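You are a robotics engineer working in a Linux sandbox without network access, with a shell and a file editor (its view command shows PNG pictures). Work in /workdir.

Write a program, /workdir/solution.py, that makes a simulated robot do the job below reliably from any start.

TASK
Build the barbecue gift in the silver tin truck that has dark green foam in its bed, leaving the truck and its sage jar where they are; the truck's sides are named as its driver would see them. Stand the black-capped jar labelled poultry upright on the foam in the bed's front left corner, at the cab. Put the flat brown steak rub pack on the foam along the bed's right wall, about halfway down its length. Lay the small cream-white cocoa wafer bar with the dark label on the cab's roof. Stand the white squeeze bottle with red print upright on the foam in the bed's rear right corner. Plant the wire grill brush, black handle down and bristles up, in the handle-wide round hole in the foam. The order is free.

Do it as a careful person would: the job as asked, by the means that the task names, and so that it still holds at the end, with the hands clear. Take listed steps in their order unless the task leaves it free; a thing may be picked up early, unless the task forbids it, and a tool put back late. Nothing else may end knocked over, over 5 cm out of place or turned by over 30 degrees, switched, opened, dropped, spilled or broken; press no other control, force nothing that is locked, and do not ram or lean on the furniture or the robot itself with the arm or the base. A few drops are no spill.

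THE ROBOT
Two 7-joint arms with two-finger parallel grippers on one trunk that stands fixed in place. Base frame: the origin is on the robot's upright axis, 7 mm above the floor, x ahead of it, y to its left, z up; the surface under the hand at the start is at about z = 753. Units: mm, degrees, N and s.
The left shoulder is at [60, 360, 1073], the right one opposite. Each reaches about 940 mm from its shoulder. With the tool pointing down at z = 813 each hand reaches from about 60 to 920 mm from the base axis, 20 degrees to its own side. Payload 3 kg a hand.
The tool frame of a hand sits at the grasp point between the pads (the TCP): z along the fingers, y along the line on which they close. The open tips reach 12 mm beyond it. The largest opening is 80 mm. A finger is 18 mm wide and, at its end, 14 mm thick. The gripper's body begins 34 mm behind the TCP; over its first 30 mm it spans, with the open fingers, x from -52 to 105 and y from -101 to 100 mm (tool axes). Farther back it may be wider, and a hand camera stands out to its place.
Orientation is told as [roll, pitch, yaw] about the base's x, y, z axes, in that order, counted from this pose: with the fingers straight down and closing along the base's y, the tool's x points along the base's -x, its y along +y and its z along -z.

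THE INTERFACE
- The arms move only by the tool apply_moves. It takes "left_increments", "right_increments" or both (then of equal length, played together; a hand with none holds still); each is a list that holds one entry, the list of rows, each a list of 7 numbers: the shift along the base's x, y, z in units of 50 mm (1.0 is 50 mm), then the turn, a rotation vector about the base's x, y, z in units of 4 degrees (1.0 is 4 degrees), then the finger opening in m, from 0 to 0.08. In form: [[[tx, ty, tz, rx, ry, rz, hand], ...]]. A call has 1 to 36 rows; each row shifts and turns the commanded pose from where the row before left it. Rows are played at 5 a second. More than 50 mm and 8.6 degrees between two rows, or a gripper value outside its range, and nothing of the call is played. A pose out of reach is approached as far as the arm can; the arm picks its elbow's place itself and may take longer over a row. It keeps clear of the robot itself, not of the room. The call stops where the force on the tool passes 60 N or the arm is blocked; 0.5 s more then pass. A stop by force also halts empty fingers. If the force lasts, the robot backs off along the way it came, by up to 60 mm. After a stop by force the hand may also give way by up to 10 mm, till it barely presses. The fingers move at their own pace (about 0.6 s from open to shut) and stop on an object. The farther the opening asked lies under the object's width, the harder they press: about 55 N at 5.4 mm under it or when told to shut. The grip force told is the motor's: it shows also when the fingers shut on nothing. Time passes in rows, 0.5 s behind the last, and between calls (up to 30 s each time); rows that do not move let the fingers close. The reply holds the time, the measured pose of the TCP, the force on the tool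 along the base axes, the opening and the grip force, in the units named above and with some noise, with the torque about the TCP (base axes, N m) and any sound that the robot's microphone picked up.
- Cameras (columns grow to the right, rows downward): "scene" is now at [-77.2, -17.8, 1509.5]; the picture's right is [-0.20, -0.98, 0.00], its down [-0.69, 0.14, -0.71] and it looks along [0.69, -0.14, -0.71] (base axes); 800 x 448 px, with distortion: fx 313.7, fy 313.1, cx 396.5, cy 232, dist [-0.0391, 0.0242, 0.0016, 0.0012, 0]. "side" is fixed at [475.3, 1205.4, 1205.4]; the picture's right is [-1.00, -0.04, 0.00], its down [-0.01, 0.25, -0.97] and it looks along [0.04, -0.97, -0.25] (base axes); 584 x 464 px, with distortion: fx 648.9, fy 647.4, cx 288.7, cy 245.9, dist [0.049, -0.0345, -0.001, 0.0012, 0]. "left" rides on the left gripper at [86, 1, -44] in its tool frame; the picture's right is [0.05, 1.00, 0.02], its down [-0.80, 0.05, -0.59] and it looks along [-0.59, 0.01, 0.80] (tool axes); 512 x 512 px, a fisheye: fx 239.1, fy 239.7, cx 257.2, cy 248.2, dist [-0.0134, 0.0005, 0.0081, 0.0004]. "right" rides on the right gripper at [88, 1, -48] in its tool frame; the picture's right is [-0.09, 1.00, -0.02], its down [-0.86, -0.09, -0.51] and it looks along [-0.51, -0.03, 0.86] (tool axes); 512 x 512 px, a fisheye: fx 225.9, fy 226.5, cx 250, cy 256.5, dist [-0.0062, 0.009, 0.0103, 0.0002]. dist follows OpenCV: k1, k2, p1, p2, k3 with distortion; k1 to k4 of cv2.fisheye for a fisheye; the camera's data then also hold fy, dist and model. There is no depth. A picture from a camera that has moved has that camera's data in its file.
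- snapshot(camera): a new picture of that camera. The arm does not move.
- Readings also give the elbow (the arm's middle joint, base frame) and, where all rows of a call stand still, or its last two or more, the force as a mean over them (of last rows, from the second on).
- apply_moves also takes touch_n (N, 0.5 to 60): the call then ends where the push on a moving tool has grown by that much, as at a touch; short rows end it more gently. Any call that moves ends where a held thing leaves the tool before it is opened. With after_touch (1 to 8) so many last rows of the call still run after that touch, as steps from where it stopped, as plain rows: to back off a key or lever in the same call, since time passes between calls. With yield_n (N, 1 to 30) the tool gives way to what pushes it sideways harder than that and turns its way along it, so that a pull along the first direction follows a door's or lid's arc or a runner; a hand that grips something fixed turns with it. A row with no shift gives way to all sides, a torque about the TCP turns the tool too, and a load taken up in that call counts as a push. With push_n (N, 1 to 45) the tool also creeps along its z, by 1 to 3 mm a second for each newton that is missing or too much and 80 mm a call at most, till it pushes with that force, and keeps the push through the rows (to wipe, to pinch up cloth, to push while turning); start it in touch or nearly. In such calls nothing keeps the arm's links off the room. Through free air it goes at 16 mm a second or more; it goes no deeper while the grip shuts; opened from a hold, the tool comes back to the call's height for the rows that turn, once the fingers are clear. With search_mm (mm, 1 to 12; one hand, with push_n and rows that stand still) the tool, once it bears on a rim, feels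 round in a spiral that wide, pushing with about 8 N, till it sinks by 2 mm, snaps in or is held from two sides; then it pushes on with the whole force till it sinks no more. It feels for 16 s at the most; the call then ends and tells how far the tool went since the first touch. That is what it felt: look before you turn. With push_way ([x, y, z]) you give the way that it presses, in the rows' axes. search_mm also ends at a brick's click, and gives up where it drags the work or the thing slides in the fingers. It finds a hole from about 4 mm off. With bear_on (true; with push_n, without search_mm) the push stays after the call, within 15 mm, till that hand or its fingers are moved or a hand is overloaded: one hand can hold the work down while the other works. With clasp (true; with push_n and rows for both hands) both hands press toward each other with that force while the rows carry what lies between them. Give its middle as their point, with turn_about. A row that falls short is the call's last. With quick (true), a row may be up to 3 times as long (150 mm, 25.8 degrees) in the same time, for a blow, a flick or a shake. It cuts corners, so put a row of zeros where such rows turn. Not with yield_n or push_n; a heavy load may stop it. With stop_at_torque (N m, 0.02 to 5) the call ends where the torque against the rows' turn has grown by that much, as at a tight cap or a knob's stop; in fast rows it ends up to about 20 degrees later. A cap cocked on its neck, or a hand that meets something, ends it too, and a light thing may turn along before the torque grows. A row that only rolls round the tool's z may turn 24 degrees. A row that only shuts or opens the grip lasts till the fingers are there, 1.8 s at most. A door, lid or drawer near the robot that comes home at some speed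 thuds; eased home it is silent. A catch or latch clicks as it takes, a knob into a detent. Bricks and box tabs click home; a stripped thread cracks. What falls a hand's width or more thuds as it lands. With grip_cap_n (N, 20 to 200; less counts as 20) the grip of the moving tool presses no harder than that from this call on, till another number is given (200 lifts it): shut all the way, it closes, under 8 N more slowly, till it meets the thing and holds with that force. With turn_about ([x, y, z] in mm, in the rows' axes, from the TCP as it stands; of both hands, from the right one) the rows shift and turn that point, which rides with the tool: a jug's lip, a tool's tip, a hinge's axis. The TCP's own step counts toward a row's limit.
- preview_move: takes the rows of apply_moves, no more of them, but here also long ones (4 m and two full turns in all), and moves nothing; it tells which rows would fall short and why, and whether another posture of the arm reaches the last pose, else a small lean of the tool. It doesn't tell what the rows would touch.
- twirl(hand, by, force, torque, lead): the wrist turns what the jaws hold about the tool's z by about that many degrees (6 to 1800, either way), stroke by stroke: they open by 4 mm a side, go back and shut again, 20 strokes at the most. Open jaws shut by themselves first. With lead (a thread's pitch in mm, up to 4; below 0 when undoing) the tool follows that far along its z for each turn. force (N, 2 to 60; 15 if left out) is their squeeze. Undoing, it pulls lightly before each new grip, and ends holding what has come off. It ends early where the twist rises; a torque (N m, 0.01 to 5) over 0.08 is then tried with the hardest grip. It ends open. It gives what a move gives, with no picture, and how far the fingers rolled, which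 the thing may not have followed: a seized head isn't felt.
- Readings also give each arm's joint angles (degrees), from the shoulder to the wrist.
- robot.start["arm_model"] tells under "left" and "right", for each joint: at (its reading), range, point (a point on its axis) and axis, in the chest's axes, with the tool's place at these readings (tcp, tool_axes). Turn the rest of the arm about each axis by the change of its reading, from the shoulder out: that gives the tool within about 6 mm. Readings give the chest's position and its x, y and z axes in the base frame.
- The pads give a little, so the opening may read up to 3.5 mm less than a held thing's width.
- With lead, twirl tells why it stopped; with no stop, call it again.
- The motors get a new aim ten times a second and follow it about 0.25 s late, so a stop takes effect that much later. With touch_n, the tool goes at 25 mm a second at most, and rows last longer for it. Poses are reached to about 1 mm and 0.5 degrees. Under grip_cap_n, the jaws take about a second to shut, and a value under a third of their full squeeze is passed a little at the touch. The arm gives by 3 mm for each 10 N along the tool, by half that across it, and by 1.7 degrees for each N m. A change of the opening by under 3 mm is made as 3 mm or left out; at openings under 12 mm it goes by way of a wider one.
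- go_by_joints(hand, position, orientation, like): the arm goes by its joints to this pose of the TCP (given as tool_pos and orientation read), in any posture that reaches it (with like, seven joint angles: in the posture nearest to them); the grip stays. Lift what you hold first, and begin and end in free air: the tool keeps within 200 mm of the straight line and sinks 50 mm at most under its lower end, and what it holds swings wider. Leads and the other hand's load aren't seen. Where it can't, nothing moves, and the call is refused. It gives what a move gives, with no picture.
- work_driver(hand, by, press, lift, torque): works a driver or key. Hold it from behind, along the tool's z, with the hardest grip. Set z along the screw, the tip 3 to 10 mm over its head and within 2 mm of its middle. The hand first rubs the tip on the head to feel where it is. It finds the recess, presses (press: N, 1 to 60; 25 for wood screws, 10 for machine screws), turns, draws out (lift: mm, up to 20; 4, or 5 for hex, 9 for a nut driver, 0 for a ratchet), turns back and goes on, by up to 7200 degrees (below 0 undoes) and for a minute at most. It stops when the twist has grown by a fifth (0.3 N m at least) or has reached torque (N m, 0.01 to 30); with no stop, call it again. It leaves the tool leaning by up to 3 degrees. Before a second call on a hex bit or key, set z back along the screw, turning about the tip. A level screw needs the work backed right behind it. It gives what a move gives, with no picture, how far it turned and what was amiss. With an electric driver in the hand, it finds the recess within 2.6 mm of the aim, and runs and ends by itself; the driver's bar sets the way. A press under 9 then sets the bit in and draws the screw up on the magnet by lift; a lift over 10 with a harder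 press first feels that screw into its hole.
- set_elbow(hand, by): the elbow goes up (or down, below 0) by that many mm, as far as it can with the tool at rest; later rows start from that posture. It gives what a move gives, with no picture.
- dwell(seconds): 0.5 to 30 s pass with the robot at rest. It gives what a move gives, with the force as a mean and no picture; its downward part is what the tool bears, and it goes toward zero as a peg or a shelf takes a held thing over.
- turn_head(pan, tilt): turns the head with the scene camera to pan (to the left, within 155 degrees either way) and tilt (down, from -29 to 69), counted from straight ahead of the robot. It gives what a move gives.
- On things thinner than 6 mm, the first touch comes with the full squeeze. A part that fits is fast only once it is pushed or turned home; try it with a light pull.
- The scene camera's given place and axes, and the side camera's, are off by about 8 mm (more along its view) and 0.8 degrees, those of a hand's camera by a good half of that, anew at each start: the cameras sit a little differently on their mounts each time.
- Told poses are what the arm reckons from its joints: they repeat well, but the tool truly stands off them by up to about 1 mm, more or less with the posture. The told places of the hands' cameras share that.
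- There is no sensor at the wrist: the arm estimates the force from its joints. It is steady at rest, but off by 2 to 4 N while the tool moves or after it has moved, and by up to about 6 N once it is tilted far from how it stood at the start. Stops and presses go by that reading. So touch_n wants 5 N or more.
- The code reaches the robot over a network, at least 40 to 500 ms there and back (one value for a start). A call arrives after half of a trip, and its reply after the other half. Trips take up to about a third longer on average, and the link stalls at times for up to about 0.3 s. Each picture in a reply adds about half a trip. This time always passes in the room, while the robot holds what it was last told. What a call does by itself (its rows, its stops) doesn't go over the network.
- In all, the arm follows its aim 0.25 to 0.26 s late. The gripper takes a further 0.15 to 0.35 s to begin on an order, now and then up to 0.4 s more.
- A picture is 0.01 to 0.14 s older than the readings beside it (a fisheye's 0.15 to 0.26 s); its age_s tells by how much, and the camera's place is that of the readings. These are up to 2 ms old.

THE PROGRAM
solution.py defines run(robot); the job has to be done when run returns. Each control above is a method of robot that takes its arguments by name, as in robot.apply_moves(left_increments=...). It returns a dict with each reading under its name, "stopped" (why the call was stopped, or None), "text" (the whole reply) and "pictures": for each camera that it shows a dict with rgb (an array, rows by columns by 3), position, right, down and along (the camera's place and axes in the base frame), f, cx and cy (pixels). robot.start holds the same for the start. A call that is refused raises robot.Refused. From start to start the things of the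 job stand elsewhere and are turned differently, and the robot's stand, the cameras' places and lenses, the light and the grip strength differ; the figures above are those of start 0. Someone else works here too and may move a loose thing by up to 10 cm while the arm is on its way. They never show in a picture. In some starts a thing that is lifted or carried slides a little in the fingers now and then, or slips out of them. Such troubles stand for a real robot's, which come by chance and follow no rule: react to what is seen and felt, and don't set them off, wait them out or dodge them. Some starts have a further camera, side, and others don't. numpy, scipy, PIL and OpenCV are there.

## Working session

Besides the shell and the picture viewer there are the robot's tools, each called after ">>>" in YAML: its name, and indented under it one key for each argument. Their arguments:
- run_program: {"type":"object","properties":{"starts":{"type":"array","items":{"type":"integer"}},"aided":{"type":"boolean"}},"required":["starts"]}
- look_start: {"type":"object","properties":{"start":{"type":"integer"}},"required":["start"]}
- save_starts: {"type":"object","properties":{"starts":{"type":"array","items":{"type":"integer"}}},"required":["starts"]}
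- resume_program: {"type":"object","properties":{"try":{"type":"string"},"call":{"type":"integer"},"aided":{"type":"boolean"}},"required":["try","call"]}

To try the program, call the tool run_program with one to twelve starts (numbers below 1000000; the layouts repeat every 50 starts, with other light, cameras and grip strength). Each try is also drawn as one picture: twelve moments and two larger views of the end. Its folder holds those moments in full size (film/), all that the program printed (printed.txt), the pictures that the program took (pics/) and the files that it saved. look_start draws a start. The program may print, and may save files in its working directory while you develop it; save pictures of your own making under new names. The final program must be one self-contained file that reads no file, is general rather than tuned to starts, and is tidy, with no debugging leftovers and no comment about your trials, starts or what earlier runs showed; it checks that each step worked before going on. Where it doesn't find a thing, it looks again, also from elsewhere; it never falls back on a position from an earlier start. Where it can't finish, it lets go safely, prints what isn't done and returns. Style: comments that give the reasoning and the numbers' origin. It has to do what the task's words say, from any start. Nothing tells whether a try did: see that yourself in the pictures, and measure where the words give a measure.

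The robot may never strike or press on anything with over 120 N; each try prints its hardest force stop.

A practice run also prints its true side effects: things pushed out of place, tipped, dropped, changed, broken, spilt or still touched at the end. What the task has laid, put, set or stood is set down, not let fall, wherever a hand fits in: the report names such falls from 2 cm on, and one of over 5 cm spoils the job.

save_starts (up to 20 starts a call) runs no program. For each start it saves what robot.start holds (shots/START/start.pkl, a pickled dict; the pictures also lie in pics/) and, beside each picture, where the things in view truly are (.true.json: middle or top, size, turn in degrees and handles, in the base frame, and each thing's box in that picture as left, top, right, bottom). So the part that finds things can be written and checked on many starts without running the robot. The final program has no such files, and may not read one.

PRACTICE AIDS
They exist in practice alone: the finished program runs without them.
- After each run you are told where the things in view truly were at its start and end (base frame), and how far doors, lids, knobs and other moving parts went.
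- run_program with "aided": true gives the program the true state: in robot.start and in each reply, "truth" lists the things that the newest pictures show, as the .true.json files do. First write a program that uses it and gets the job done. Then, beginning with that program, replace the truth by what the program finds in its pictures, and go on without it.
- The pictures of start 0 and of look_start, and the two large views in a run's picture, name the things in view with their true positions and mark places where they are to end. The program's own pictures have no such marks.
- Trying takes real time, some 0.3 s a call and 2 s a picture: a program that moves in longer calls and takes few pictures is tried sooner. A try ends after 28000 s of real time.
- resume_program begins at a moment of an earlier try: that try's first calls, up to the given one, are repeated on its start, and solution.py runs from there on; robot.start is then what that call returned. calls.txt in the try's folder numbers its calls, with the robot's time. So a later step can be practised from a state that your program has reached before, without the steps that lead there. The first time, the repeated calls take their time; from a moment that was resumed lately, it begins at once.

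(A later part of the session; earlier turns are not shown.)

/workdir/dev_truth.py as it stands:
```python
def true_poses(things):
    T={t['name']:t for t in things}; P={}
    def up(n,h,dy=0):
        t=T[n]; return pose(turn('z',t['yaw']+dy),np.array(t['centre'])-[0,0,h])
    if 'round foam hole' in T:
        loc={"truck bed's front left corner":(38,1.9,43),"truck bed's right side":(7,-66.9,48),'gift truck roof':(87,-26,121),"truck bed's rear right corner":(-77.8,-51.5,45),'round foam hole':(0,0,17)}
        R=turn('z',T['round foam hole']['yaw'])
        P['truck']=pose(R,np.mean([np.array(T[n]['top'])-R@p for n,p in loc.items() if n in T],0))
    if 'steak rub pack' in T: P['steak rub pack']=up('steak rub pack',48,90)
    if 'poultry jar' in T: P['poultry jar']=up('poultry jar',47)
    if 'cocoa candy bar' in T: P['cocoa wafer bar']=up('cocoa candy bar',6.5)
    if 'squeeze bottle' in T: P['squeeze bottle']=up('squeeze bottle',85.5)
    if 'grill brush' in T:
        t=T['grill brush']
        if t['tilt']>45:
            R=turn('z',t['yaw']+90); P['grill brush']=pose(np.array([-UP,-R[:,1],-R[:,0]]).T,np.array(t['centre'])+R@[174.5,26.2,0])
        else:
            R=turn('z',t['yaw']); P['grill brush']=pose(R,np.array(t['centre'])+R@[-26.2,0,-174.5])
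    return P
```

```bash
cd /workdir && for r in runs/013_*; do echo == $r; grep 'HOLD\|TRUE MOVE\|SETBACK\|track\|SURVEY truck' $r/log.txt | grep -v '^ *File\|^ *self' | cut -c1-150; done; awk '$1>338' runs/013_start0/log.txt | head -22 | cut -c1-175
```

```text
== runs/013_start0
  83.3 SURVEY truck err [-0.2  1.3 -1. ] yaw 0.4
 136.9  HOLD cocoa wafer bar e 0.75 foot [-2.5  0.2 -4.8] rot [0.  2.6 0.6] tilt 2.6 true 0
 157.1    TRUE MOVE tin gift truck [1. 2. 0.] tilt 0
 180.6  track True err [-0.7  0.9 -1. ] yaw 0.5
 208.3  HOLD steak rub pack e 0.98 foot [-1.2 -1.5 -4.5] rot [-0.5 -0.9  0.1] tilt 1.6 true 1
 248.6  track True err [-0.6  1.2 -1. ] yaw 0.6
 283.2  HOLD poultry jar e 0.82 foot [-23.5  -0.7   2.8] rot [-0.2 16.5 -0. ] tilt 16.5 true 0
 294.2    TRUE MOVE steak rub pack [11. 18.  0.] tilt 0
 294.2    TRUE MOVE cocoa candy bar [14. 21.  0.] tilt 0
 306.7    TRUE MOVE steak rub pack [ 1. -5.  0.] tilt 0
 306.7    TRUE MOVE cocoa candy bar [-1. -4.  0.] tilt 0
 306.7    TRUE MOVE tin gift truck [13. 14.  0.] tilt 0
 308.1    TRUE MOVE poultry jar [ 8.  9. -3.] tilt 0
 327.8  track False err [-13.6 -12.   -1. ] yaw 0.6
 353.7  HOLD squeeze bottle e 0.61 foot [-4.1  1.1 -0. ] rot [ 0.4  1.1 -0. ] tilt 1.4 true 1
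 363.1 SETBACK it met something on the way down
== runs/013_start1
  96.9 SURVEY truck err [-0.   0.2  0.3] yaw -0.1
 154.6  HOLD cocoa wafer bar e 0.73 foot [-0.3 -1.   3.5] rot [ 0.1 -7.3 -0.8] tilt 7.5 true 0
 154.6 SETBACK as it sits in the fingers, the hand doesn't fit in
== runs/013_start2
  83.2 SURVEY truck err [-0.1  0.1  0.1] yaw 0.3
 125.1    TRUE MOVE cocoa candy bar [1. 2. 0.] tilt 0
 137.4  HOLD cocoa wafer bar e 0.73 foot [ 1.2 -0.1  2.2] rot [-0.1 -1.4  0.2] tilt 1.0 true 0
 137.4 SETBACK as it sits in the fingers, the hand doesn't fit in
== runs/013_start5
  94.0 SURVEY truck err [ 0.1 -0.1 -0.3] yaw 0.3
 152.4  HOLD cocoa wafer bar e 0.76 foot [2.3 0.4 2.8] rot [-0.1 -3.  -0. ] tilt 3.2 true 0
 152.4 SETBACK as it sits in the fingers, the hand doesn't fit in
== runs/013_start53
  80.6 SURVEY truck err [-0.4  0.9  0.3] yaw -0.2
 127.7 SETBACK it slipped out of the fingers
 181.2  HOLD cocoa wafer bar e 0.72 foot [-3.  -0.4 -1.6] rot [ 0.1 -4.5 -0.5] tilt 4.5 true 3
 194.8    TRUE MOVE tin gift truck [-1. -2.  0.] tilt 0
 196.8    TRUE MOVE tin gift truck [2. 0. 0.] tilt 0
 218.2  track True err [-0.4  0.8  0.3] yaw 0.4
 249.2  HOLD steak rub pack e 0.99 foot [-1.3 -0.6 -4.4] rot [-0.3 -0.9 -0. ] tilt 0.8 true 1
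 287.2  track True err [-0.3  1.3  0.3] yaw -0.4
 321.0  HOLD poultry jar e 0.77 foot [-2.6 -0.8 -0.6] rot [ 0.   0.3 -0. ] tilt 0.4 true 1
 338.5    TRUE MOVE steak rub pack [ 0. -2.  0.] tilt 0
 353.9  track True err [-0.3  1.6  0.3] yaw -0.3
 378.2  HOLD squeeze bottle e 0.64 foot [-6.5  0.5 -1.5] rot [ 0.3  1.9 -0. ] tilt 2.1 true 0
 408.7  track True err [-0.4  1.3  0.3] yaw -0.0
 441.2  HOLD grill brush e 0.96 foot [-18.4  -0.9   4.9] rot [-0.3  6.7 -0. ] tilt 6.6 true 7
 465.1    TRUE MOVE poultry jar [2. 1. 0.] tilt 0
 465.1    TRUE MOVE steak rub pack [2. 0. 0.] tilt 0
 474.4    TRUE MOVE poultry jar [-2.  1.  0.] tilt 0
 479.4    TRUE MOVE poultry jar [-2.  0.  0.] tilt 0
 479.4    TRUE MOVE steak rub pack [-2.  0.  0.] tilt 0
 479.4    TRUE MOVE cocoa candy bar [-2.  0.  0.] tilt 0
 479.4    TRUE MOVE squeeze bottle [-4.  0.  0.] tilt 2
 481.5    TRUE MOVE steak rub pack [ 1. -2.  0.] tilt 0
 481.5    TRUE MOVE squeeze bottle [ 1. -2.  0.] tilt 2
 488.7    TRUE MOVE poultry jar [1. 2. 0.] tilt 0
 488.7    TRUE MOVE steak rub pack [1. 2. 0.] tilt 0
 488.7    TRUE MOVE cocoa candy bar [1. 2. 0.] tilt 0
 488.7    TRUE MOVE squeeze bottle [1. 2. 0.] tilt 2
 498.0    TRUE MOVE poultry jar [ 0. -3.  0.] tilt 0
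 498.0    TRUE MOVE steak rub pack [ 0. -2.  0.] tilt 0
 498.0    TRUE MOVE cocoa candy bar [ 0. -2.  0.] tilt 0
 498.0    TRUE MOVE squeeze bottle [ 1. -2.  0.] tilt 2
 506.5 SETBACK it didn't come to stand
== runs/013_start54
  86.1 SURVEY truck err [-0.8 -0.1 -0.4] yaw -0.1
 143.0  HOLD cocoa wafer bar e 0.71 foot [-2.7  0.8 -4.5] rot [0.1 1.5 0.6] tilt 1.4 true 0
 158.5    TRUE MOVE tin gift truck [-1. -3.  0.] tilt 0
 182.0  track True err [-0.6  0.3 -0.4] yaw -0.2
 221.3  HOLD steak rub pack e 0.83 foot [ -1.9   0.  -10.9] rot [ 0.2 -0.6  0.2] tilt 0.7 true 0
 237.1 SETBACK it didn't come to stand
 338.1    . l swing [ 661.3  -98.4 1005.1] [ 17  30  20 102 134  32  26] F [ 4.9  4.9 -9.2] o 79.8 0.1  
 339.1   look 37 pick_up squeeze bottle
 339.1  follow squeeze bottle None err [-0.5  1.  -0.5] yaw 54.0
 340.9    . l swing [661.3 -98.2 904.9] [ 18  41  18 100 138  38  17] F [ 4.7  5.  -6.8] o 79.8 0.1  
 341.9   look 38 pick_up squeeze bottle
 341.9  follow squeeze bottle None err [ 0.5  0.1 -0.5] yaw 54.0
 343.4    . l slide [661.3 -98.1 904.4] [ 18  41  18 100 138  38  17] F [ 4.6  4.5 -6.8] o 79.8 0.0  
 346.6    . l feel [ 689.5 -148.5  891.1] [ 23  50  17  85 136  32  20] F [ 3.6  5.6 -7.4] o 79.8 0.0  
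 349.1    . l fingers [ 689.7 -148.6  891.3] [ 23  50  17  85 136  32  20] F [ 4.2  5.5 -7.7] o 48.6 26.1  
 350.7    . l slide [ 690.  -149.2  936.3] [ 22  46  18  86 134  29  23] F [  3.3   4.2 -10. ] o 48.6 25.9  inhand [-50.6   1.   13.5] tilt 0
 352.7    . l swing [ 819.3 -136.2  951.7] [26 69  4 46 94 43 67] F [ 3.1  5.5 -8.1] o 48.6 25.7  inhand [-50.9   0.3  14. ] tilt 1
 353.7   look 39 check_hold squeeze bottle
 353.7  HOLD squeeze bottle e 0.61 foot [-4.1  1.1 -0. ] rot [ 0.4  1.1 -0. ] tilt 1.4 true 1
 356.2    . l swing [ 839.9  -34.6 1032.1] [17 54  4 61 92 51 68] F [ 5.1  4.1 -7.7] o 48.6 26.0  inhand [-51.5   0.2  13.4] tilt 1
 357.3   look 40 put_down squeeze bottle
 361.8    . l feel [841.1 -35.1 953.5] [17 61  4 58 95 52 62] F [ 4.9  4.7 -7.2] o 48.6 25.9 stopped in row 18 (left hand): inhand [-51.    0.2  12.8] tilt 1
 363.1    . l feel [840.5 -34.9 953.3] [17 61  4 59 96 52 61] F [ 4.4  5.8 -7.6] o 48.6 26.1 stopped in row 2 (left hand):  inhand [-50.7   1.2  13.5] tilt 1
 363.1 SETBACK it met something on the way down
 363.1 Traceback (most recent call last):
  File "solution.py", line 1672, in run
    try: main(job); result(job)
         ~~~~^^^^^
```

```bash
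cd /workdir && awk '$1>420' runs/013_start53/log.txt | grep -v 'l slide' | head -26 | sed 's/\[[ 0-9-]*\] F/F/' | cut -c1-150; awk '$1>121 && $1<197' runs/013_start53/log.txt | grep inhand | sed 's/\[[ 0-9-]*\] F.*\] o/o/' | cut -c1-150
```

```text
 421.8    . l swing [394.5  32.  887. ] F [-0.3  0.2  2.2] o 62.0 0.1  
 423.3    . l swing [386.9  32.5 832.4] F [ 0.4 -0.3  1.2] o 62.0 0.1  
 424.3   look 50 pick_up grill brush
 424.3  follow grill brush None err [-0.3  0.6  0.3] yaw -0.5
 428.7    . l feel [404.6  37.1 775.7] F [-0.2 -0.4  1.4] o 62.0 0.1  
 430.6    . l fingers [404.6  37.2 775.7] F [-0.3 -0.3  1.6] o 25.0 37.4  
 434.9    . l swing [502.8 -71.8 856.4] F [ 0.3  0.9 -0.7] o 25.0 37.4  inhand [ 26.4 -26.2   0.2] tilt 80
 436.6    . l swing [ 602.8 -181.1  893.7] F [-1.6 -1.2 -1. ] o 25.0 37.2  inhand [ 26.7 -26.2   2.3] tilt 59
 438.4    . l swing [618.  -33.7 930.1] F [-1.3 -2.2 -1.6] o 25.2 37.3  inhand [ 26.4 -25.7   3.9] tilt 35
 440.2    . l swing [633.7 112.9 967.1] F [-2.4 -1.4 -0.4] o 25.2 37.1  inhand [ 26.1 -26.    3.4] tilt 7
 441.2   look 51 check_hold grill brush
 441.2  HOLD grill brush e 0.96 foot [-18.4  -0.9   4.9] rot [-0.3  6.7 -0. ] tilt 6.6 true 7
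 443.7    . l swing [ 768.6  122.4 1043.5] F [-3.3 -0.5 -0.2] o 25.2 36.8  inhand [ 25.6 -25.5   3.9] tilt 1
 444.8   look 52 put_down grill brush
 449.0    . l feel [768.3 122.1 957.5] F [-1.2 -1.2  1.3] o 25.0 36.7  inhand [ 22.8 -25.2   5.2] tilt 0
 450.1   look 53 lower grill brush
 456.1    . l feel [768.8 122.2 928.1] F [-2.3 -0.7  1.6] o 25.0 37.1 stopped in row 23 (left hand): inhand [ 23.3 -25.5   5.6] tilt 0
 463.0    . l feel [766.8 122.  928. ] F [-1.5 -0.8  2.1] o 25.0 37.2 stopped in row 22 (left hand): inhand [ 23.4 -25.7   5.2] tilt 0
 465.1    TRUE MOVE poultry jar [2. 1. 0.] tilt 0
 465.1    TRUE MOVE steak rub pack [2. 0. 0.] tilt 0
 472.5    . l feel [770.4 122.2 928. ] F [-2.2 -1.5  1.3] o 25.0 37.6 stopped in row 22 (left hand): inhand [ 23.2 -25.2   5. ] tilt 0
 474.4    TRUE MOVE poultry jar [-2.  1.  0.] tilt 0
 479.4    TRUE MOVE poultry jar [-2.  0.  0.] tilt 0
 479.4    TRUE MOVE steak rub pack [-2.  0.  0.] tilt 0
 479.4    TRUE MOVE cocoa candy bar [-2.  0.  0.] tilt 0
 479.4    TRUE MOVE squeeze bottle [-4.  0.  0.] tilt 2
 124.5    . l slide [330.2 453.8 820.4] o 27.6 18.0  inhand [-1.7  0.4 10.3] tilt 0
 126.0    . l swing [330.6 454.2 845.5] o 27.6 18.0  inhand [-1.   0.5 10.6] tilt 0
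 127.7    . l swing [430.4 419.4 845.6] o 13.2 0.0 stopped (left hand): the held  inhand [-20.   12.7  77.2] tilt 0
 172.8    . l slide [433.9 416.9 820.3] o 27.6 17.8  inhand [-2.7  0.2  9.9] tilt 0
 173.8    . l swing [433.8 416.7 844.8] o 27.6 17.7  inhand [-2.5  0.4  9.5] tilt 0
 175.4    . l swing [498.  374.4 844.6] o 27.6 18.0  inhand [-3.   0.6 10.2] tilt 7
 177.0    . l swing [562.9 330.9 845.2] o 27.2 16.7  inhand [-3.2  0.7 11.9] tilt 11
 178.6    . l swing [627.3 289.  844.5] o 27.2 18.0  inhand [-2.5  1.4 12.3] tilt 9
 180.2    . l swing [692.  246.4 844.6] o 27.2 17.7  inhand [-2.1  0.9 13.5] tilt 3
 183.2    . l swing [691.4 247.8 930.2] o 27.2 17.9  inhand [-2.5  1.4 14. ] tilt 3
 184.3    . l swing [727.2 233.7 929.4] o 27.2 17.6  inhand [-2.6  0.6 14.2] tilt 4
 185.3    . l swing [762.2 219.6 929.1] o 27.2 18.2  inhand [-2.3  0.5 13.9] tilt 5
 186.4    . l swing [797.3 205.2 928.9] o 27.2 17.7  inhand [-1.8  1.1 13.8] tilt 6
 187.6    . l swing [832.6 191.5 928.9] o 27.2 17.7  inhand [-2.1  0.3 13.8] tilt 8
 190.5    . l feel [832.4 192.5 903.6] o 27.2 17.4  inhand [-1.8  0.4 13.5] tilt 8
 192.4    . l slide [832.7 191.4 903.8] o 27.2 18.3  inhand [-2.2  0.3 13.6] tilt 7
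 193.2    . l slide [832.4 192.7 903.2] o 27.2 17.7  inhand [-1.9  0.4 14.1] tilt 7
 194.0    . l slide [832.8 191.4 903.7] o 27.2 18.0  inhand [-2.1  0.4 13.5] tilt 8
 194.8    . l slide [832.6 191.8 903.6] o 27.2 17.7  inhand [-1.8  0.7 13.5] tilt 8
 196.8    . l feel [834.1 191.9 898.9] o 27.2 18.3 stopped in row 8 (left hand):  inhand [-2.2  1.  12.7] tilt 0
```

```bash
cd /workdir && wc -l src/*.py dev.py dev_truth.py && cat src/a_camera.py src/b_things.py
```

```text
  307 src/a_camera.py
  216 src/b_things.py
  274 src/c_sight.py
  208 src/d_arm.py
  223 src/e_plan.py
  333 src/f_job.py
   85 dev.py
   19 dev_truth.py
 1665 total
import collections
import functools
import itertools

import cv2
import numpy as np
from scipy import ndimage, optimize
from scipy.spatial.transform import Rotation

UP = np.array([0.0, 0.0, 1.0])
TOOL_DOWN = np.diag([-1.0, 1.0, -1.0])      # the tool's axes at orientation [0, 0, 0]


# ----------------------------------------------------------------------------------------------
# Poses (4 x 4 matrices) and solids; mm and degrees throughout
# ----------------------------------------------------------------------------------------------

def turn(axis, angle):
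    return Rotation.from_euler(axis, angle, degrees=True).as_matrix()


def pose(axes=np.eye(3), place=(0, 0, 0)):
    result = np.eye(4)
    result[:3, :3], result[:3, 3] = axes, place
    return result


def nudge(six):
    """The pose made of a shift and a rotation vector."""
    return pose(Rotation.from_rotvec(six[3:], degrees=True).as_matrix(), six[:3])


def shifted(frame, by):
    return pose(frame[:3, :3], frame[:3, 3] + by)


def turned(frame, about, yaw):
    return pose(turn("z", yaw), about) @ shifted(frame, -about)


def apply(frame, points):
    return np.asarray(points, float) @ frame[:3, :3].T + frame[:3, 3]


def inverse(frame):
    return pose(frame[:3, :3].T, -frame[:3, :3].T @ frame[:3, 3])


def unit(vectors):
    return vectors / (np.linalg.norm(vectors, axis=-1, keepdims=True) + 1e-12)


def heading(vector):
    return np.degrees(np.arctan2(vector[1], vector[0]))


def angle_between(a, b):
    return np.degrees(np.arccos(np.clip(unit(a) @ unit(b), -1, 1)))


def apart(a, b):
    """The distance and the angle between two poses."""
    angle = Rotation.from_matrix(a[:3, :3].T @ b[:3, :3]).magnitude()
    return np.linalg.norm(a[:3, 3] - b[:3, 3]), np.degrees(angle)


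def lattice(xs, ys, zs):
    return np.array(list(itertools.product(xs, ys, zs)), float)


def circle(radius, z, count):
    angles = np.linspace(0, 2 * np.pi, count, endpoint=False)
    return np.c_[radius * np.cos(angles), radius * np.sin(angles), np.full(count, z)]


def loop(points):
    """The segments of a closed line."""
    return np.stack([points, np.roll(points, -1, 0)], 1)


def leaning(towards, tilt):
    """Tool axes with the fingers tilted from straight down towards a heading.

    The camera is put on the upper side, where it is clear of the work and looks down on it.
    """
    return turn("z", towards) @ turn("y", -tilt) @ turn("z", 180) @ TOOL_DOWN


class Box:
    def __init__(self, xs, ys, zs):
        self.low, self.high = np.array([xs, ys, zs], float).T
        self.corners = lattice(xs, ys, zs)

    def distance(self, points):
        over = np.maximum(self.low - points, points - self.high)
        return np.linalg.norm(np.maximum(over, 0), axis=-1) + np.minimum(over.max(-1), 0)

    def span(self, eye, rays):
        """Where rays enter and leave it, in multiples of their length; a miss leaves before it enters."""
        a, b = (self.low - eye) / (rays + 1e-12), (self.high - eye) / (rays + 1e-12)
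        return np.minimum(a, b).max(-1), np.maximum(a, b).min(-1)

    def skin(self, pitch=14):
        points = lattice(*[np.linspace(a, b, int((b - a) / pitch) + 2) for a, b in zip(self.low, self.high)])
        return points[self.distance(points) > -0.1]


class Cylinder:
    def __init__(self, radius, zs, at=(0, 0)):
        self.radius, self.zs, self.at = radius, zs, np.array(at, float)
        self.corners = np.vstack([self.ring(z, 48) for z in zs])

    def ring(self, z, count):
        return circle(self.radius, z, count) + [*self.at, 0]

    def distance(self, points):
        out = np.linalg.norm(points[..., :2] - self.at, axis=-1) - self.radius
        over = np.maximum(self.zs[0] - points[..., 2], points[..., 2] - self.zs[1])
        return np.hypot(np.maximum(out, 0), np.maximum(over, 0)) + np.minimum(np.maximum(out, over), 0)

    def span(self, eye, rays):
        offset, flat = eye[:2] - self.at, (rays[..., :2] ** 2).sum(-1) + 1e-12
        middle = -(rays[..., :2] @ offset) / flat
        square = middle ** 2 - (offset @ offset - self.radius ** 2) / flat
        half = np.sign(square) * np.sqrt(np.abs(square))
        a, b = ((z - eye[2]) / (rays[..., 2] + 1e-12) for z in self.zs)
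        return np.maximum(middle - half, np.minimum(a, b)), np.minimum(middle + half, np.maximum(a, b))

    def skin(self, pitch=14):
        heights = np.linspace(*self.zs, int(np.ptp(self.zs) / pitch) + 2)
        return np.vstack([self.ring(z, int(6.3 * self.radius / pitch) + 3) for z in heights])


class Barrel(Cylinder):
    """A cylinder whose outline follows a bulging profile of radii and heights."""

    def __init__(self, *profile):
        super().__init__(max(profile)[0], (profile[0][1], profile[-1][1]))
        self.corners = np.vstack([circle(radius, z, 48) for radius, z in profile])


def hidden(solids, eye, points):
    """Which points have over 2 mm of a solid between them and the eye."""
    rays = points - eye
    result = np.zeros(points.shape[:-1], bool)
    for solid in solids:
        near, far = solid.span(eye, rays)
        result |= (np.minimum(far, 1) - np.maximum(near, 0)) * np.linalg.norm(rays, axis=-1) > 2
    return result


# ----------------------------------------------------------------------------------------------
# Cameras
# ----------------------------------------------------------------------------------------------

def sample(image, pixels, how=cv2.INTER_LINEAR):
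    """The image's values at a two-dimensional array of pixels; zero outside."""
    return cv2.remap(image, pixels.astype(np.float32), None, how)


class View:
    """A picture of a hand's fisheye camera, with the tool's pose when it was taken."""

    def __init__(self, picture, tool, opening, mount):
        self.rgb, self.tool, self.opening, self.mount = picture["rgb"], tool, opening, mount
        axes = Rotation.from_matrix(np.array([picture[k] for k in ("right", "down", "along")]).T)
        self.told = pose(axes.as_matrix(), picture["position"])
        self.focal = np.array([picture["f"], picture["fy"]])
        self.centre = np.array([picture["cx"], picture["cy"]])
        self.angles = np.linspace(0, 1.5, 400)
        self.radii = self.angles * np.polyval([*picture["dist"][::-1], 1], self.angles ** 2)

    @property
    def camera(self):
        return self.told @ self.mount.error

    @property
    def eye(self):
        return self.camera[:3, 3]

    def project(self, points):
        local = apply(inverse(self.camera), points)
        off_axis = np.hypot(local[..., 0], local[..., 1]) + 1e-9
        radius = np.interp(np.arctan2(off_axis, local[..., 2]), self.angles, self.radii)
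        return local[..., :2] * (radius / off_axis)[..., None] * self.focal + self.centre

    def local_rays(self, pixels):
        flat = (np.asarray(pixels, float) - self.centre) / self.focal
        angle = np.interp(np.linalg.norm(flat, axis=-1), self.radii, self.angles)[..., None]
        return np.concatenate([unit(flat) * np.sin(angle), np.cos(angle)], -1)

    def open_sight(self):
        """1 where a pixel shows the room; 0 outside the lens's circle and on the hand itself."""
        height, width = self.rgb.shape[:2]
        pixels = np.stack(np.meshgrid(np.arange(0.5, width, 2), np.arange(0.5, height, 2)), -1)
        camera = inverse(self.tool) @ self.camera
        hand = [Box((-20, 20), (-110, 110), (-110, -33))]
        for side in (-1, 1):
            for ys, zs in (((-1.5, 15.5), (-11, 13)), ((6, 22), (-17, -7)), ((8, 28), (-36, -15))):
                hand.append(Box((-11, 11), sorted(side * (self.opening / 2 + y) for y in ys), zs))
        own = hidden(hand, camera[:3, 3], apply(camera, 300 * self.local_rays(pixels)))
        radius = np.linalg.norm(pixels - self.centre, axis=-1)
        rim = np.percentile(radius[cv2.blur(self.rgb, (5, 5))[::2, ::2, 1] > 40], 99.7)
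        return cv2.resize((~own & (radius < rim - 6)).astype(np.float32), (width, height))

    def white(self):
        """The table's colour: it fills most of the brighter part of every picture."""
        pixels = cv2.blur(self.rgb, (3, 3))[self.open_sight > 0.5][::7].astype(np.float32)
        light = pixels[pixels.sum(1) >= np.percentile(pixels.sum(1), 45)]
        unclipped = light[light.max(1) < 248]
        return np.median(unclipped if len(unclipped) > 300 else light, 0)

    def shades(self):
        """The picture for finding edges. The root evens out the contrast of dark and light ones."""
        return np.sqrt(cv2.GaussianBlur(self.rgb / self.white, (0, 0), 0.7) + 0.03)

    def kinds(self):
        """Masks of the kinds of surface that tell the things apart.

        Brightness counts against the table nearby and hue as log ratios against its white, so that
        neither the light nor a camera's cast matters. The table's hue stays within about 0.15.
        """
        colour = cv2.GaussianBlur(self.rgb / self.white, (0, 0), 1.0)
        grey = colour.mean(2)
        nearby = cv2.morphologyEx(cv2.blur(grey, (7, 7)), cv2.MORPH_CLOSE, np.ones((81, 81)))
        light = grey / np.clip(cv2.blur(nearby, (31, 31)), 0.7, None)
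        red, green, blue = np.moveaxis(np.log(colour + 0.05), 2, 0)
        warm, yellow = red - green, green - blue
        tint = np.hypot(warm, yellow)
        grain = cv2.blur(np.abs(grey - cv2.GaussianBlur(grey, (0, 0), 2.5)), (7, 7))
        masks = {
            "table": (light > 0.62) & (tint < 0.2),
            "dark": (light < 0.48) & (tint < 0.3),
            "tin": (light < 0.8) & (tint < 0.2),
            "teal": (light < 0.66) & (warm < -0.17) & (np.abs(yellow) < 0.22),
            # By degrees, since the pack's gloss pales its brown when it is seen at a slant.
            "brown": np.clip((warm + yellow - 0.05) / 0.12, 0, 1) * (
                (light < 0.85) & (tint < 0.55) & (np.minimum(warm, yellow) > 0.3 * np.maximum(warm, yellow))),
            "wiry": (grain > 0.025) & (tint < 0.2),
            "gaudy": tint > 0.3,
        }
        return {name: mask * self.open_sight for name, mask in masks.items()}

    def edge_ways(self):
        """For each of 8 directions, where a sharp edge across it lies within 2 pixels."""
        grey = cv2.GaussianBlur(self.shades.mean(2), (0, 0), 1.0)
        dx, dy = cv2.Sobel(grey, -1, 1, 0) / 8, cv2.Sobel(grey, -1, 0, 1) / 8
        slope, way = np.hypot(dx, dy), np.arctan2(dy, dx)
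        sharp = (slope > 0.005) & (slope > 1.25 * cv2.blur(slope, (9, 9)))      # shadows are soft
        return np.array([cv2.dilate((sharp & (np.abs(np.cos(way - k * np.pi / 8)) > 0.96)).astype(np.uint8),
                                    np.ones((3, 3))) for k in range(8)])

    def features(self):
        grey = (255 * (cv2.cvtColor(self.rgb, cv2.COLOR_RGB2GRAY) / 255) ** 0.7).astype(np.uint8)
        keys, descriptors = cv2.SIFT_create(contrastThreshold=0.015).detectAndCompute(grey, None)
        # OpenCV's SIFT doubles the picture first, which shifts its points by a quarter pixel.
        return self.local_rays(np.array([key.pt for key in keys]) - 0.25), descriptors


class Mount:
    """How a hand's camera truly sits, as a correction to its told pose."""
    error = np.eye(4)


def calibrate(views):
    """Finds the mounts' errors: those under which the rays to one spot from two pictures meet."""
    pairs = []
    for (i, a), (j, b) in itertools.combinations(enumerate(views), 2):
        if np.linalg.norm(a.eye - b.eye) > 30:
            pairs += [(i, j, a.features[0][best.queryIdx], b.features[0][best.trainIdx])
                      for best, second in cv2.BFMatcher().knnMatch(a.features[1], b.features[1], k=2)
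                      if best.distance < 0.8 * second.distance]
    first, second, ray_a, ray_b = (np.array(column) for column in zip(*pairs))
    told = np.array([view.told for view in views])
    mounts = list(dict.fromkeys(view.mount for view in views))
    owner = [mounts.index(view.mount) for view in views]

    def misses(unknowns):
        sixes = unknowns.reshape(-1, 6)
        cameras = told @ np.array([nudge(six) for six in sixes[owner] + sixes[len(mounts):]])
        a = np.einsum("nij,nj->ni", cameras[first, :3, :3], ray_a)
        b = np.einsum("nij,nj->ni", cameras[second, :3, :3], ray_b)
        base = cameras[second, :3, 3] - cameras[first, :3, 3]
        normal = np.cross(a, b)
        size = (normal ** 2).sum(1) + 1e-12
        far = np.array([(np.cross(base, ray) * normal).sum(1) / size for ray in (b, a)])
        slant = np.hypot(*[np.linalg.norm(np.cross(base, ray), axis=1) for ray in (a, b)])
        return (base * normal).sum(1) / slant * views[0].focal[0], far.min(0) > 110

    # A mount is off by some 5 mm (more along its view) and half a degree, a told pose by a tenth of that.
    spread = np.r_[np.tile([5, 5, 9, 0.5, 0.5, 0.5], len(mounts)),
                   np.tile([0.4, 0.4, 0.4, 0.05, 0.05, 0.05], len(views))]
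    unknowns = np.zeros(len(spread))
    for gate in (12, 4, 2, 1.2):        # pixels
        miss, beyond_hand = misses(unknowns)
        keep = beyond_hand & (np.abs(miss) < gate)
        unknowns = optimize.least_squares(
            lambda x: np.r_[np.arctan(misses(x)[0][keep] * 2 / gate) * gate / 2, 0.5 * x / spread],
            unknowns, x_scale=spread, max_nfev=6).x
    for mount, six in zip(mounts, unknowns.reshape(-1, 6)):
        mount.error = nudge(six)
from a_camera import *
# ----------------------------------------------------------------------------------------------
# The things. Each has its own frame: z up as it is to stand, the origin in the middle of its foot.
# All sizes are measured on the things themselves.
# ----------------------------------------------------------------------------------------------

FOAM, RIM, ROOF = 48, 66, 121       # the truck's levels over the table


def grips(height, tilts, short=0.0):
    """Tool poses in a thing's frame: closing along its y, `short` before its axis."""
    return [pose(leaning(0, tilt), (-short, 0, height)) for tilt in tilts]


def lying(half_thickness):
    """The pose of a thing that lies on its +x side."""
    return pose(turn("y", 90), (0, 0, half_thickness))


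def rectangle(xs, ys, z):
    return loop(lattice(xs, ys, [z])[[0, 1, 3, 2]])


def dotted(segments, pitch=2.5):
    """Pairs of a point and a direction along segments."""
    dots = []
    for start, end in np.asarray(segments, float):
        count = max(1, round(np.linalg.norm(end - start) / pitch))
        dots += [(start + (k + 0.5) / count * (end - start), unit(end - start)) for k in range(count)]
    return np.array(dots)


class Thing:
    name = ""
    solids = []             # its shape, for keeping clear of it
    outlined = 1            # so many of the solids have the very outline that pictures show
    lines = None            # sharp lines to go by where the outline is faint
    is_round = False
    is_dark = True          # darker than the table, so its outline is known to be light outside
    middle = (0, 0, 0)
    rests = [pose()]        # the ways in which it may rest on the table, the usual one first
    marks = {}              # kind of surface (its main one first): points where it shows
    around = None           # points just outside it
    rough = None            # lines, one of which runs over a pattern that the thing's other end lacks
    least_merit = 0.35      # about midway between what it earns in pictures and what other things do
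    width = 0               # between the fingers
    play = 14               # how much wider they open to let go
    squeeze = 200           # the grip's cap, in N
    grips = []              # the best first
    goal = pose()           # in the truck's frame ...
    recess = 0              # ... so deep under the foam's top

    def __init__(self, where=None):
        self.pose = where
        self.placed = False
        self.astray = False     # it may be anywhere near its pose
        self.false_alarms = 0   # how often it was missed and then found where it had been

    @property
    def place(self):
        return apply(self.pose, self.middle)

    @property
    def gape(self):
        """The opening with which the fingers come for it."""
        return min(80, self.width + 36)

    def has_heading(self, where):
        return not self.is_round or where[2, 2] < 0.9

    def distance(self, points):
        local = apply(inverse(self.pose), points)
        return np.min([solid.distance(local) for solid in self.solids], 0)

    def contains(self, points):
        local = apply(inverse(self.pose), points)
        return any(solid.distance(local).min() < -5 for solid in self.solids[:self.outlined])

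    def hides(self, eye, points):
        return hidden(self.solids[:self.outlined], *(apply(inverse(self.pose), p) for p in (eye, points)))

    def skin(self):
        return np.vstack([solid.skin() for solid in self.solids])

    def spins(self):
        """The turns about its own z that make no difference to a grip."""
        return [pose(turn("z", angle)) for angle in range(0, 360, 15 if self.is_round else 180)]

    def edges(self, eye):
        """Points on the edges that a picture from the eye shows, each with the edge's direction."""
        if self.lines is None:
            return self.outline(eye)
        dots = dotted(self.lines)
        return dots[~hidden(self.solids, eye, dots[:, 0] + 2 * UP)]

    def outline(self, eye):
        solids = self.solids[:self.outlined]
        parts = []
        for solid in solids:
            ahead = unit(solid.corners.mean(0) - eye)
            across = unit(np.cross(ahead, np.eye(3)[np.abs(ahead).argmin()]))
            flat = (solid.corners - eye) @ np.array([across, np.cross(ahead, across), ahead]).T
            hull = cv2.convexHull((1000 * flat[:, :2] / flat[:, 2:]).astype(np.float32), returnPoints=False)
            dots = dotted(loop(solid.corners[hull[:, 0]]))
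            parts.append(dots[~hidden([s for s in solids if s is not solid], eye, dots[:, 0])])
        return np.vstack(parts)


class Truck(Thing):
    """The origin is under the round hole; x points to the cab and y to the driver's left."""
    name = "truck"
    solids = [Box((-112, 172), (-109, 57), (0, FOAM - 1)),                              # fenders and foam
              Box((61, 113), (-82, 30), (0, ROOF)), Box((113, 165), (-80, 28), (0, 85)),        # cab, hood
              Box((-108, 61), (-90, -82), (0, 62)), Box((-108, 61), (-95, -90), (0, RIM)),      # right wall
              Box((-109, -107), (-82, 30), (0, 64)),                                    # tailgate
              Box((-108, 61), (29, 43), (0, 64)), Box((-108, 36), (24, 48), (0, 79)),   # left wall, tufts
              Cylinder(22, (FOAM, 147), (-83, 2))]                                      # the sage jar
    outlined = len(solids)
    lines = np.vstack([
        rectangle((61.3, 112.8), (-82, 30.6), ROOF - 0.6),
        [[(-104, y, z), (56, y, z)] for y, z in ((-82.1, 61.6), (-95.4, RIM))],         # the flared right rim
        [[(40, y, z), (58, y, z)] for y, z in ((29.2, 62.5), (42.7, RIM))],             # the left one
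        [[(-108.2, -78, 64), (-108.2, 20, 64)]],                                        # the tailgate
        rectangle((-17.2, 23.1), (-48.1, -40), FOAM), [[(-26.2, 0, FOAM), (-26.2, 16, FOAM)]],  # slots
        loop(circle(12.4, FOAM - 0.4, 40))])                             # the round hole
    is_dark = False
    middle = (0, -26, FOAM)
    marks = {"dark": np.vstack([lattice((-95, -50, 0, 50), (-70, -40, -10), [56]), [[-83, 2, 136]] * 3]),
             "tin": np.vstack([lattice((72, 102), (-70, -26, 18), [112]), lattice([140], (-50, 0), [56])])}
    around = np.vstack([lattice([-130], (-70, -26, 18), [56]), lattice((-90, -20, 50), [-115], [56]),
                        lattice((-90, -30), [-80], [112]), lattice([87], (-105, 55), [112])])
    least_merit = 0.45


class Bar(Thing):
    name = "cocoa wafer bar"
    solids = [Box((-30, 30), (-12, 12), (2, 11)), Box((-42.5, 42.5), (-14, 14), (6, 7))]
    outlined = 2
    lines = np.vstack([                                                                 # the label and its emblem
        loop(np.array([(-13, -10, 12), (28, -10, 12), (36, -11, 7.5), (36, 11, 7.5), (28, 10, 12), (-9, 10, 12)])),
        loop(np.array([(-33, -8, 9), (-21, -7, 12), (-21, 7, 12), (-33, 8, 9)]))])
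    is_dark = False
    middle = (0, 0, 6)
    marks = {"teal": np.vstack([lattice((-26, -6, 12, 31), (-5, 5), [11]), lattice((-6, 31), [0], [11])])}
    around = np.vstack([lattice((-26, 0, 30), (-19, 19), [11]), lattice((-43, 45), (-5, 5), [9])])
    least_merit = 0.5
    width = 28
    play = 10
    squeeze = 20
    grips = grips(16.5, (15, 25, 35))
    goal = pose(turn("z", -90), (88, -28, ROOF))


class Pack(Thing):
    name = "steak rub pack"
    solids = [Box((-6, 6), (-20, 20), (0, 85)), Box((-1.5, 1.5), (-20, 20), (80, 96))]
    outlined = 2
    middle = (0, 0, 48)
    rests = [pose(), lying(6)]
    marks = {"brown": np.vstack([lattice([0], (-14, 0, 14), (44, 60, 76, 88)), lattice([0], (-17, 17), [20])])}
    around = np.vstack([lattice((-18, 18), (-9, 9), [76]), lattice([0], (-29, 29), (20, 76)),
                        lattice([0], (-10, 10), (-10, 112))])
    rough = [[(x, -14, z), (x, 14, z)] for x, z in ((-3, 3), (-3, 4.5))]       # speckles; the seal is plain
    width = 40
    squeeze = 20
    grips = grips(77, (25, 32, 40, 15)) + grips(76, (52, 62, 75, 88), 11)
    goal = pose(turn("z", -90), (-12, -72, FOAM))       # 4 mm from the wall, which would catch it if it tipped


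class Jar(Thing):
    name = "poultry jar"
    solids = [Cylinder(22, (79, 98)), Cylinder(21, (1, 74))]
    outlined = 2
    is_round = True
    middle = (0, 0, 50)
    rests = [pose(), lying(21.5)]
    marks = {"dark": np.vstack([circle(15, 88, 8), [[0, 0, 88], [0, 0, 12]]])}
    around = np.vstack([circle(32, 88, 8), circle(34, 44, 4), [[0, 0, 120]]])
    width = 44
    grips = grips(88, (20, 30)) + grips(96, (20, 30, 40)) + grips(89, (70, 80))
    goal = pose(place=(37.5, 1.8, 43))
    recess = 5


class Bottle(Thing):
    name = "squeeze bottle"
    solids = [Cylinder(26.5, (2, 153)), Cylinder(19, (158, 180)), Cylinder(4.5, (180, 216))]
    outlined = 3
    is_round = True
    is_dark = False
    middle = (0, 0, 80)
    rests = [pose(), lying(26.5)]
    least_merit = 0.48
    width = 53
    squeeze = 30
    grips = grips(140, (78, 86, 72), 2)       # with less tilt the camera would come to the nozzle
    goal = pose(place=(-77.8, -51.5, 45))
    recess = 3


class Brush(Thing):
    name = "grill brush"
    solids = [Barrel((11.3, 0), (13, 88), (11.8, 134)), Barrel((12.6, 134), (12, 156), (8, 159)),
              Box((-3, 3), (-28, 28), (160, 260)), Box((-12, 12), (-80, 80), (260, 350))]
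    outlined = 2
    is_round = True
    middle = (0, 0, 80)
    rests = [lying(13)]
    marks = {"dark": lattice([0], (-5, 5), np.linspace(8, 152, 7)), "wiry": lattice([0], (-10, 10), (305, 325))}
    around = np.vstack([lattice([0], (-22, 22), (20, 80, 140)), lattice([0], (-7, 7), (-12, 176))])
    rough = [[(0, 6 * side, 170), (0, 18.5 * side, 232)] for side in (-1, 1)]      # the twisted stem
    least_merit = 0.45
    width = 26
    grips = grips(149, (73, 78), 3.5)
    goal = pose(place=(0, 0, 17))
    recess = 31
```

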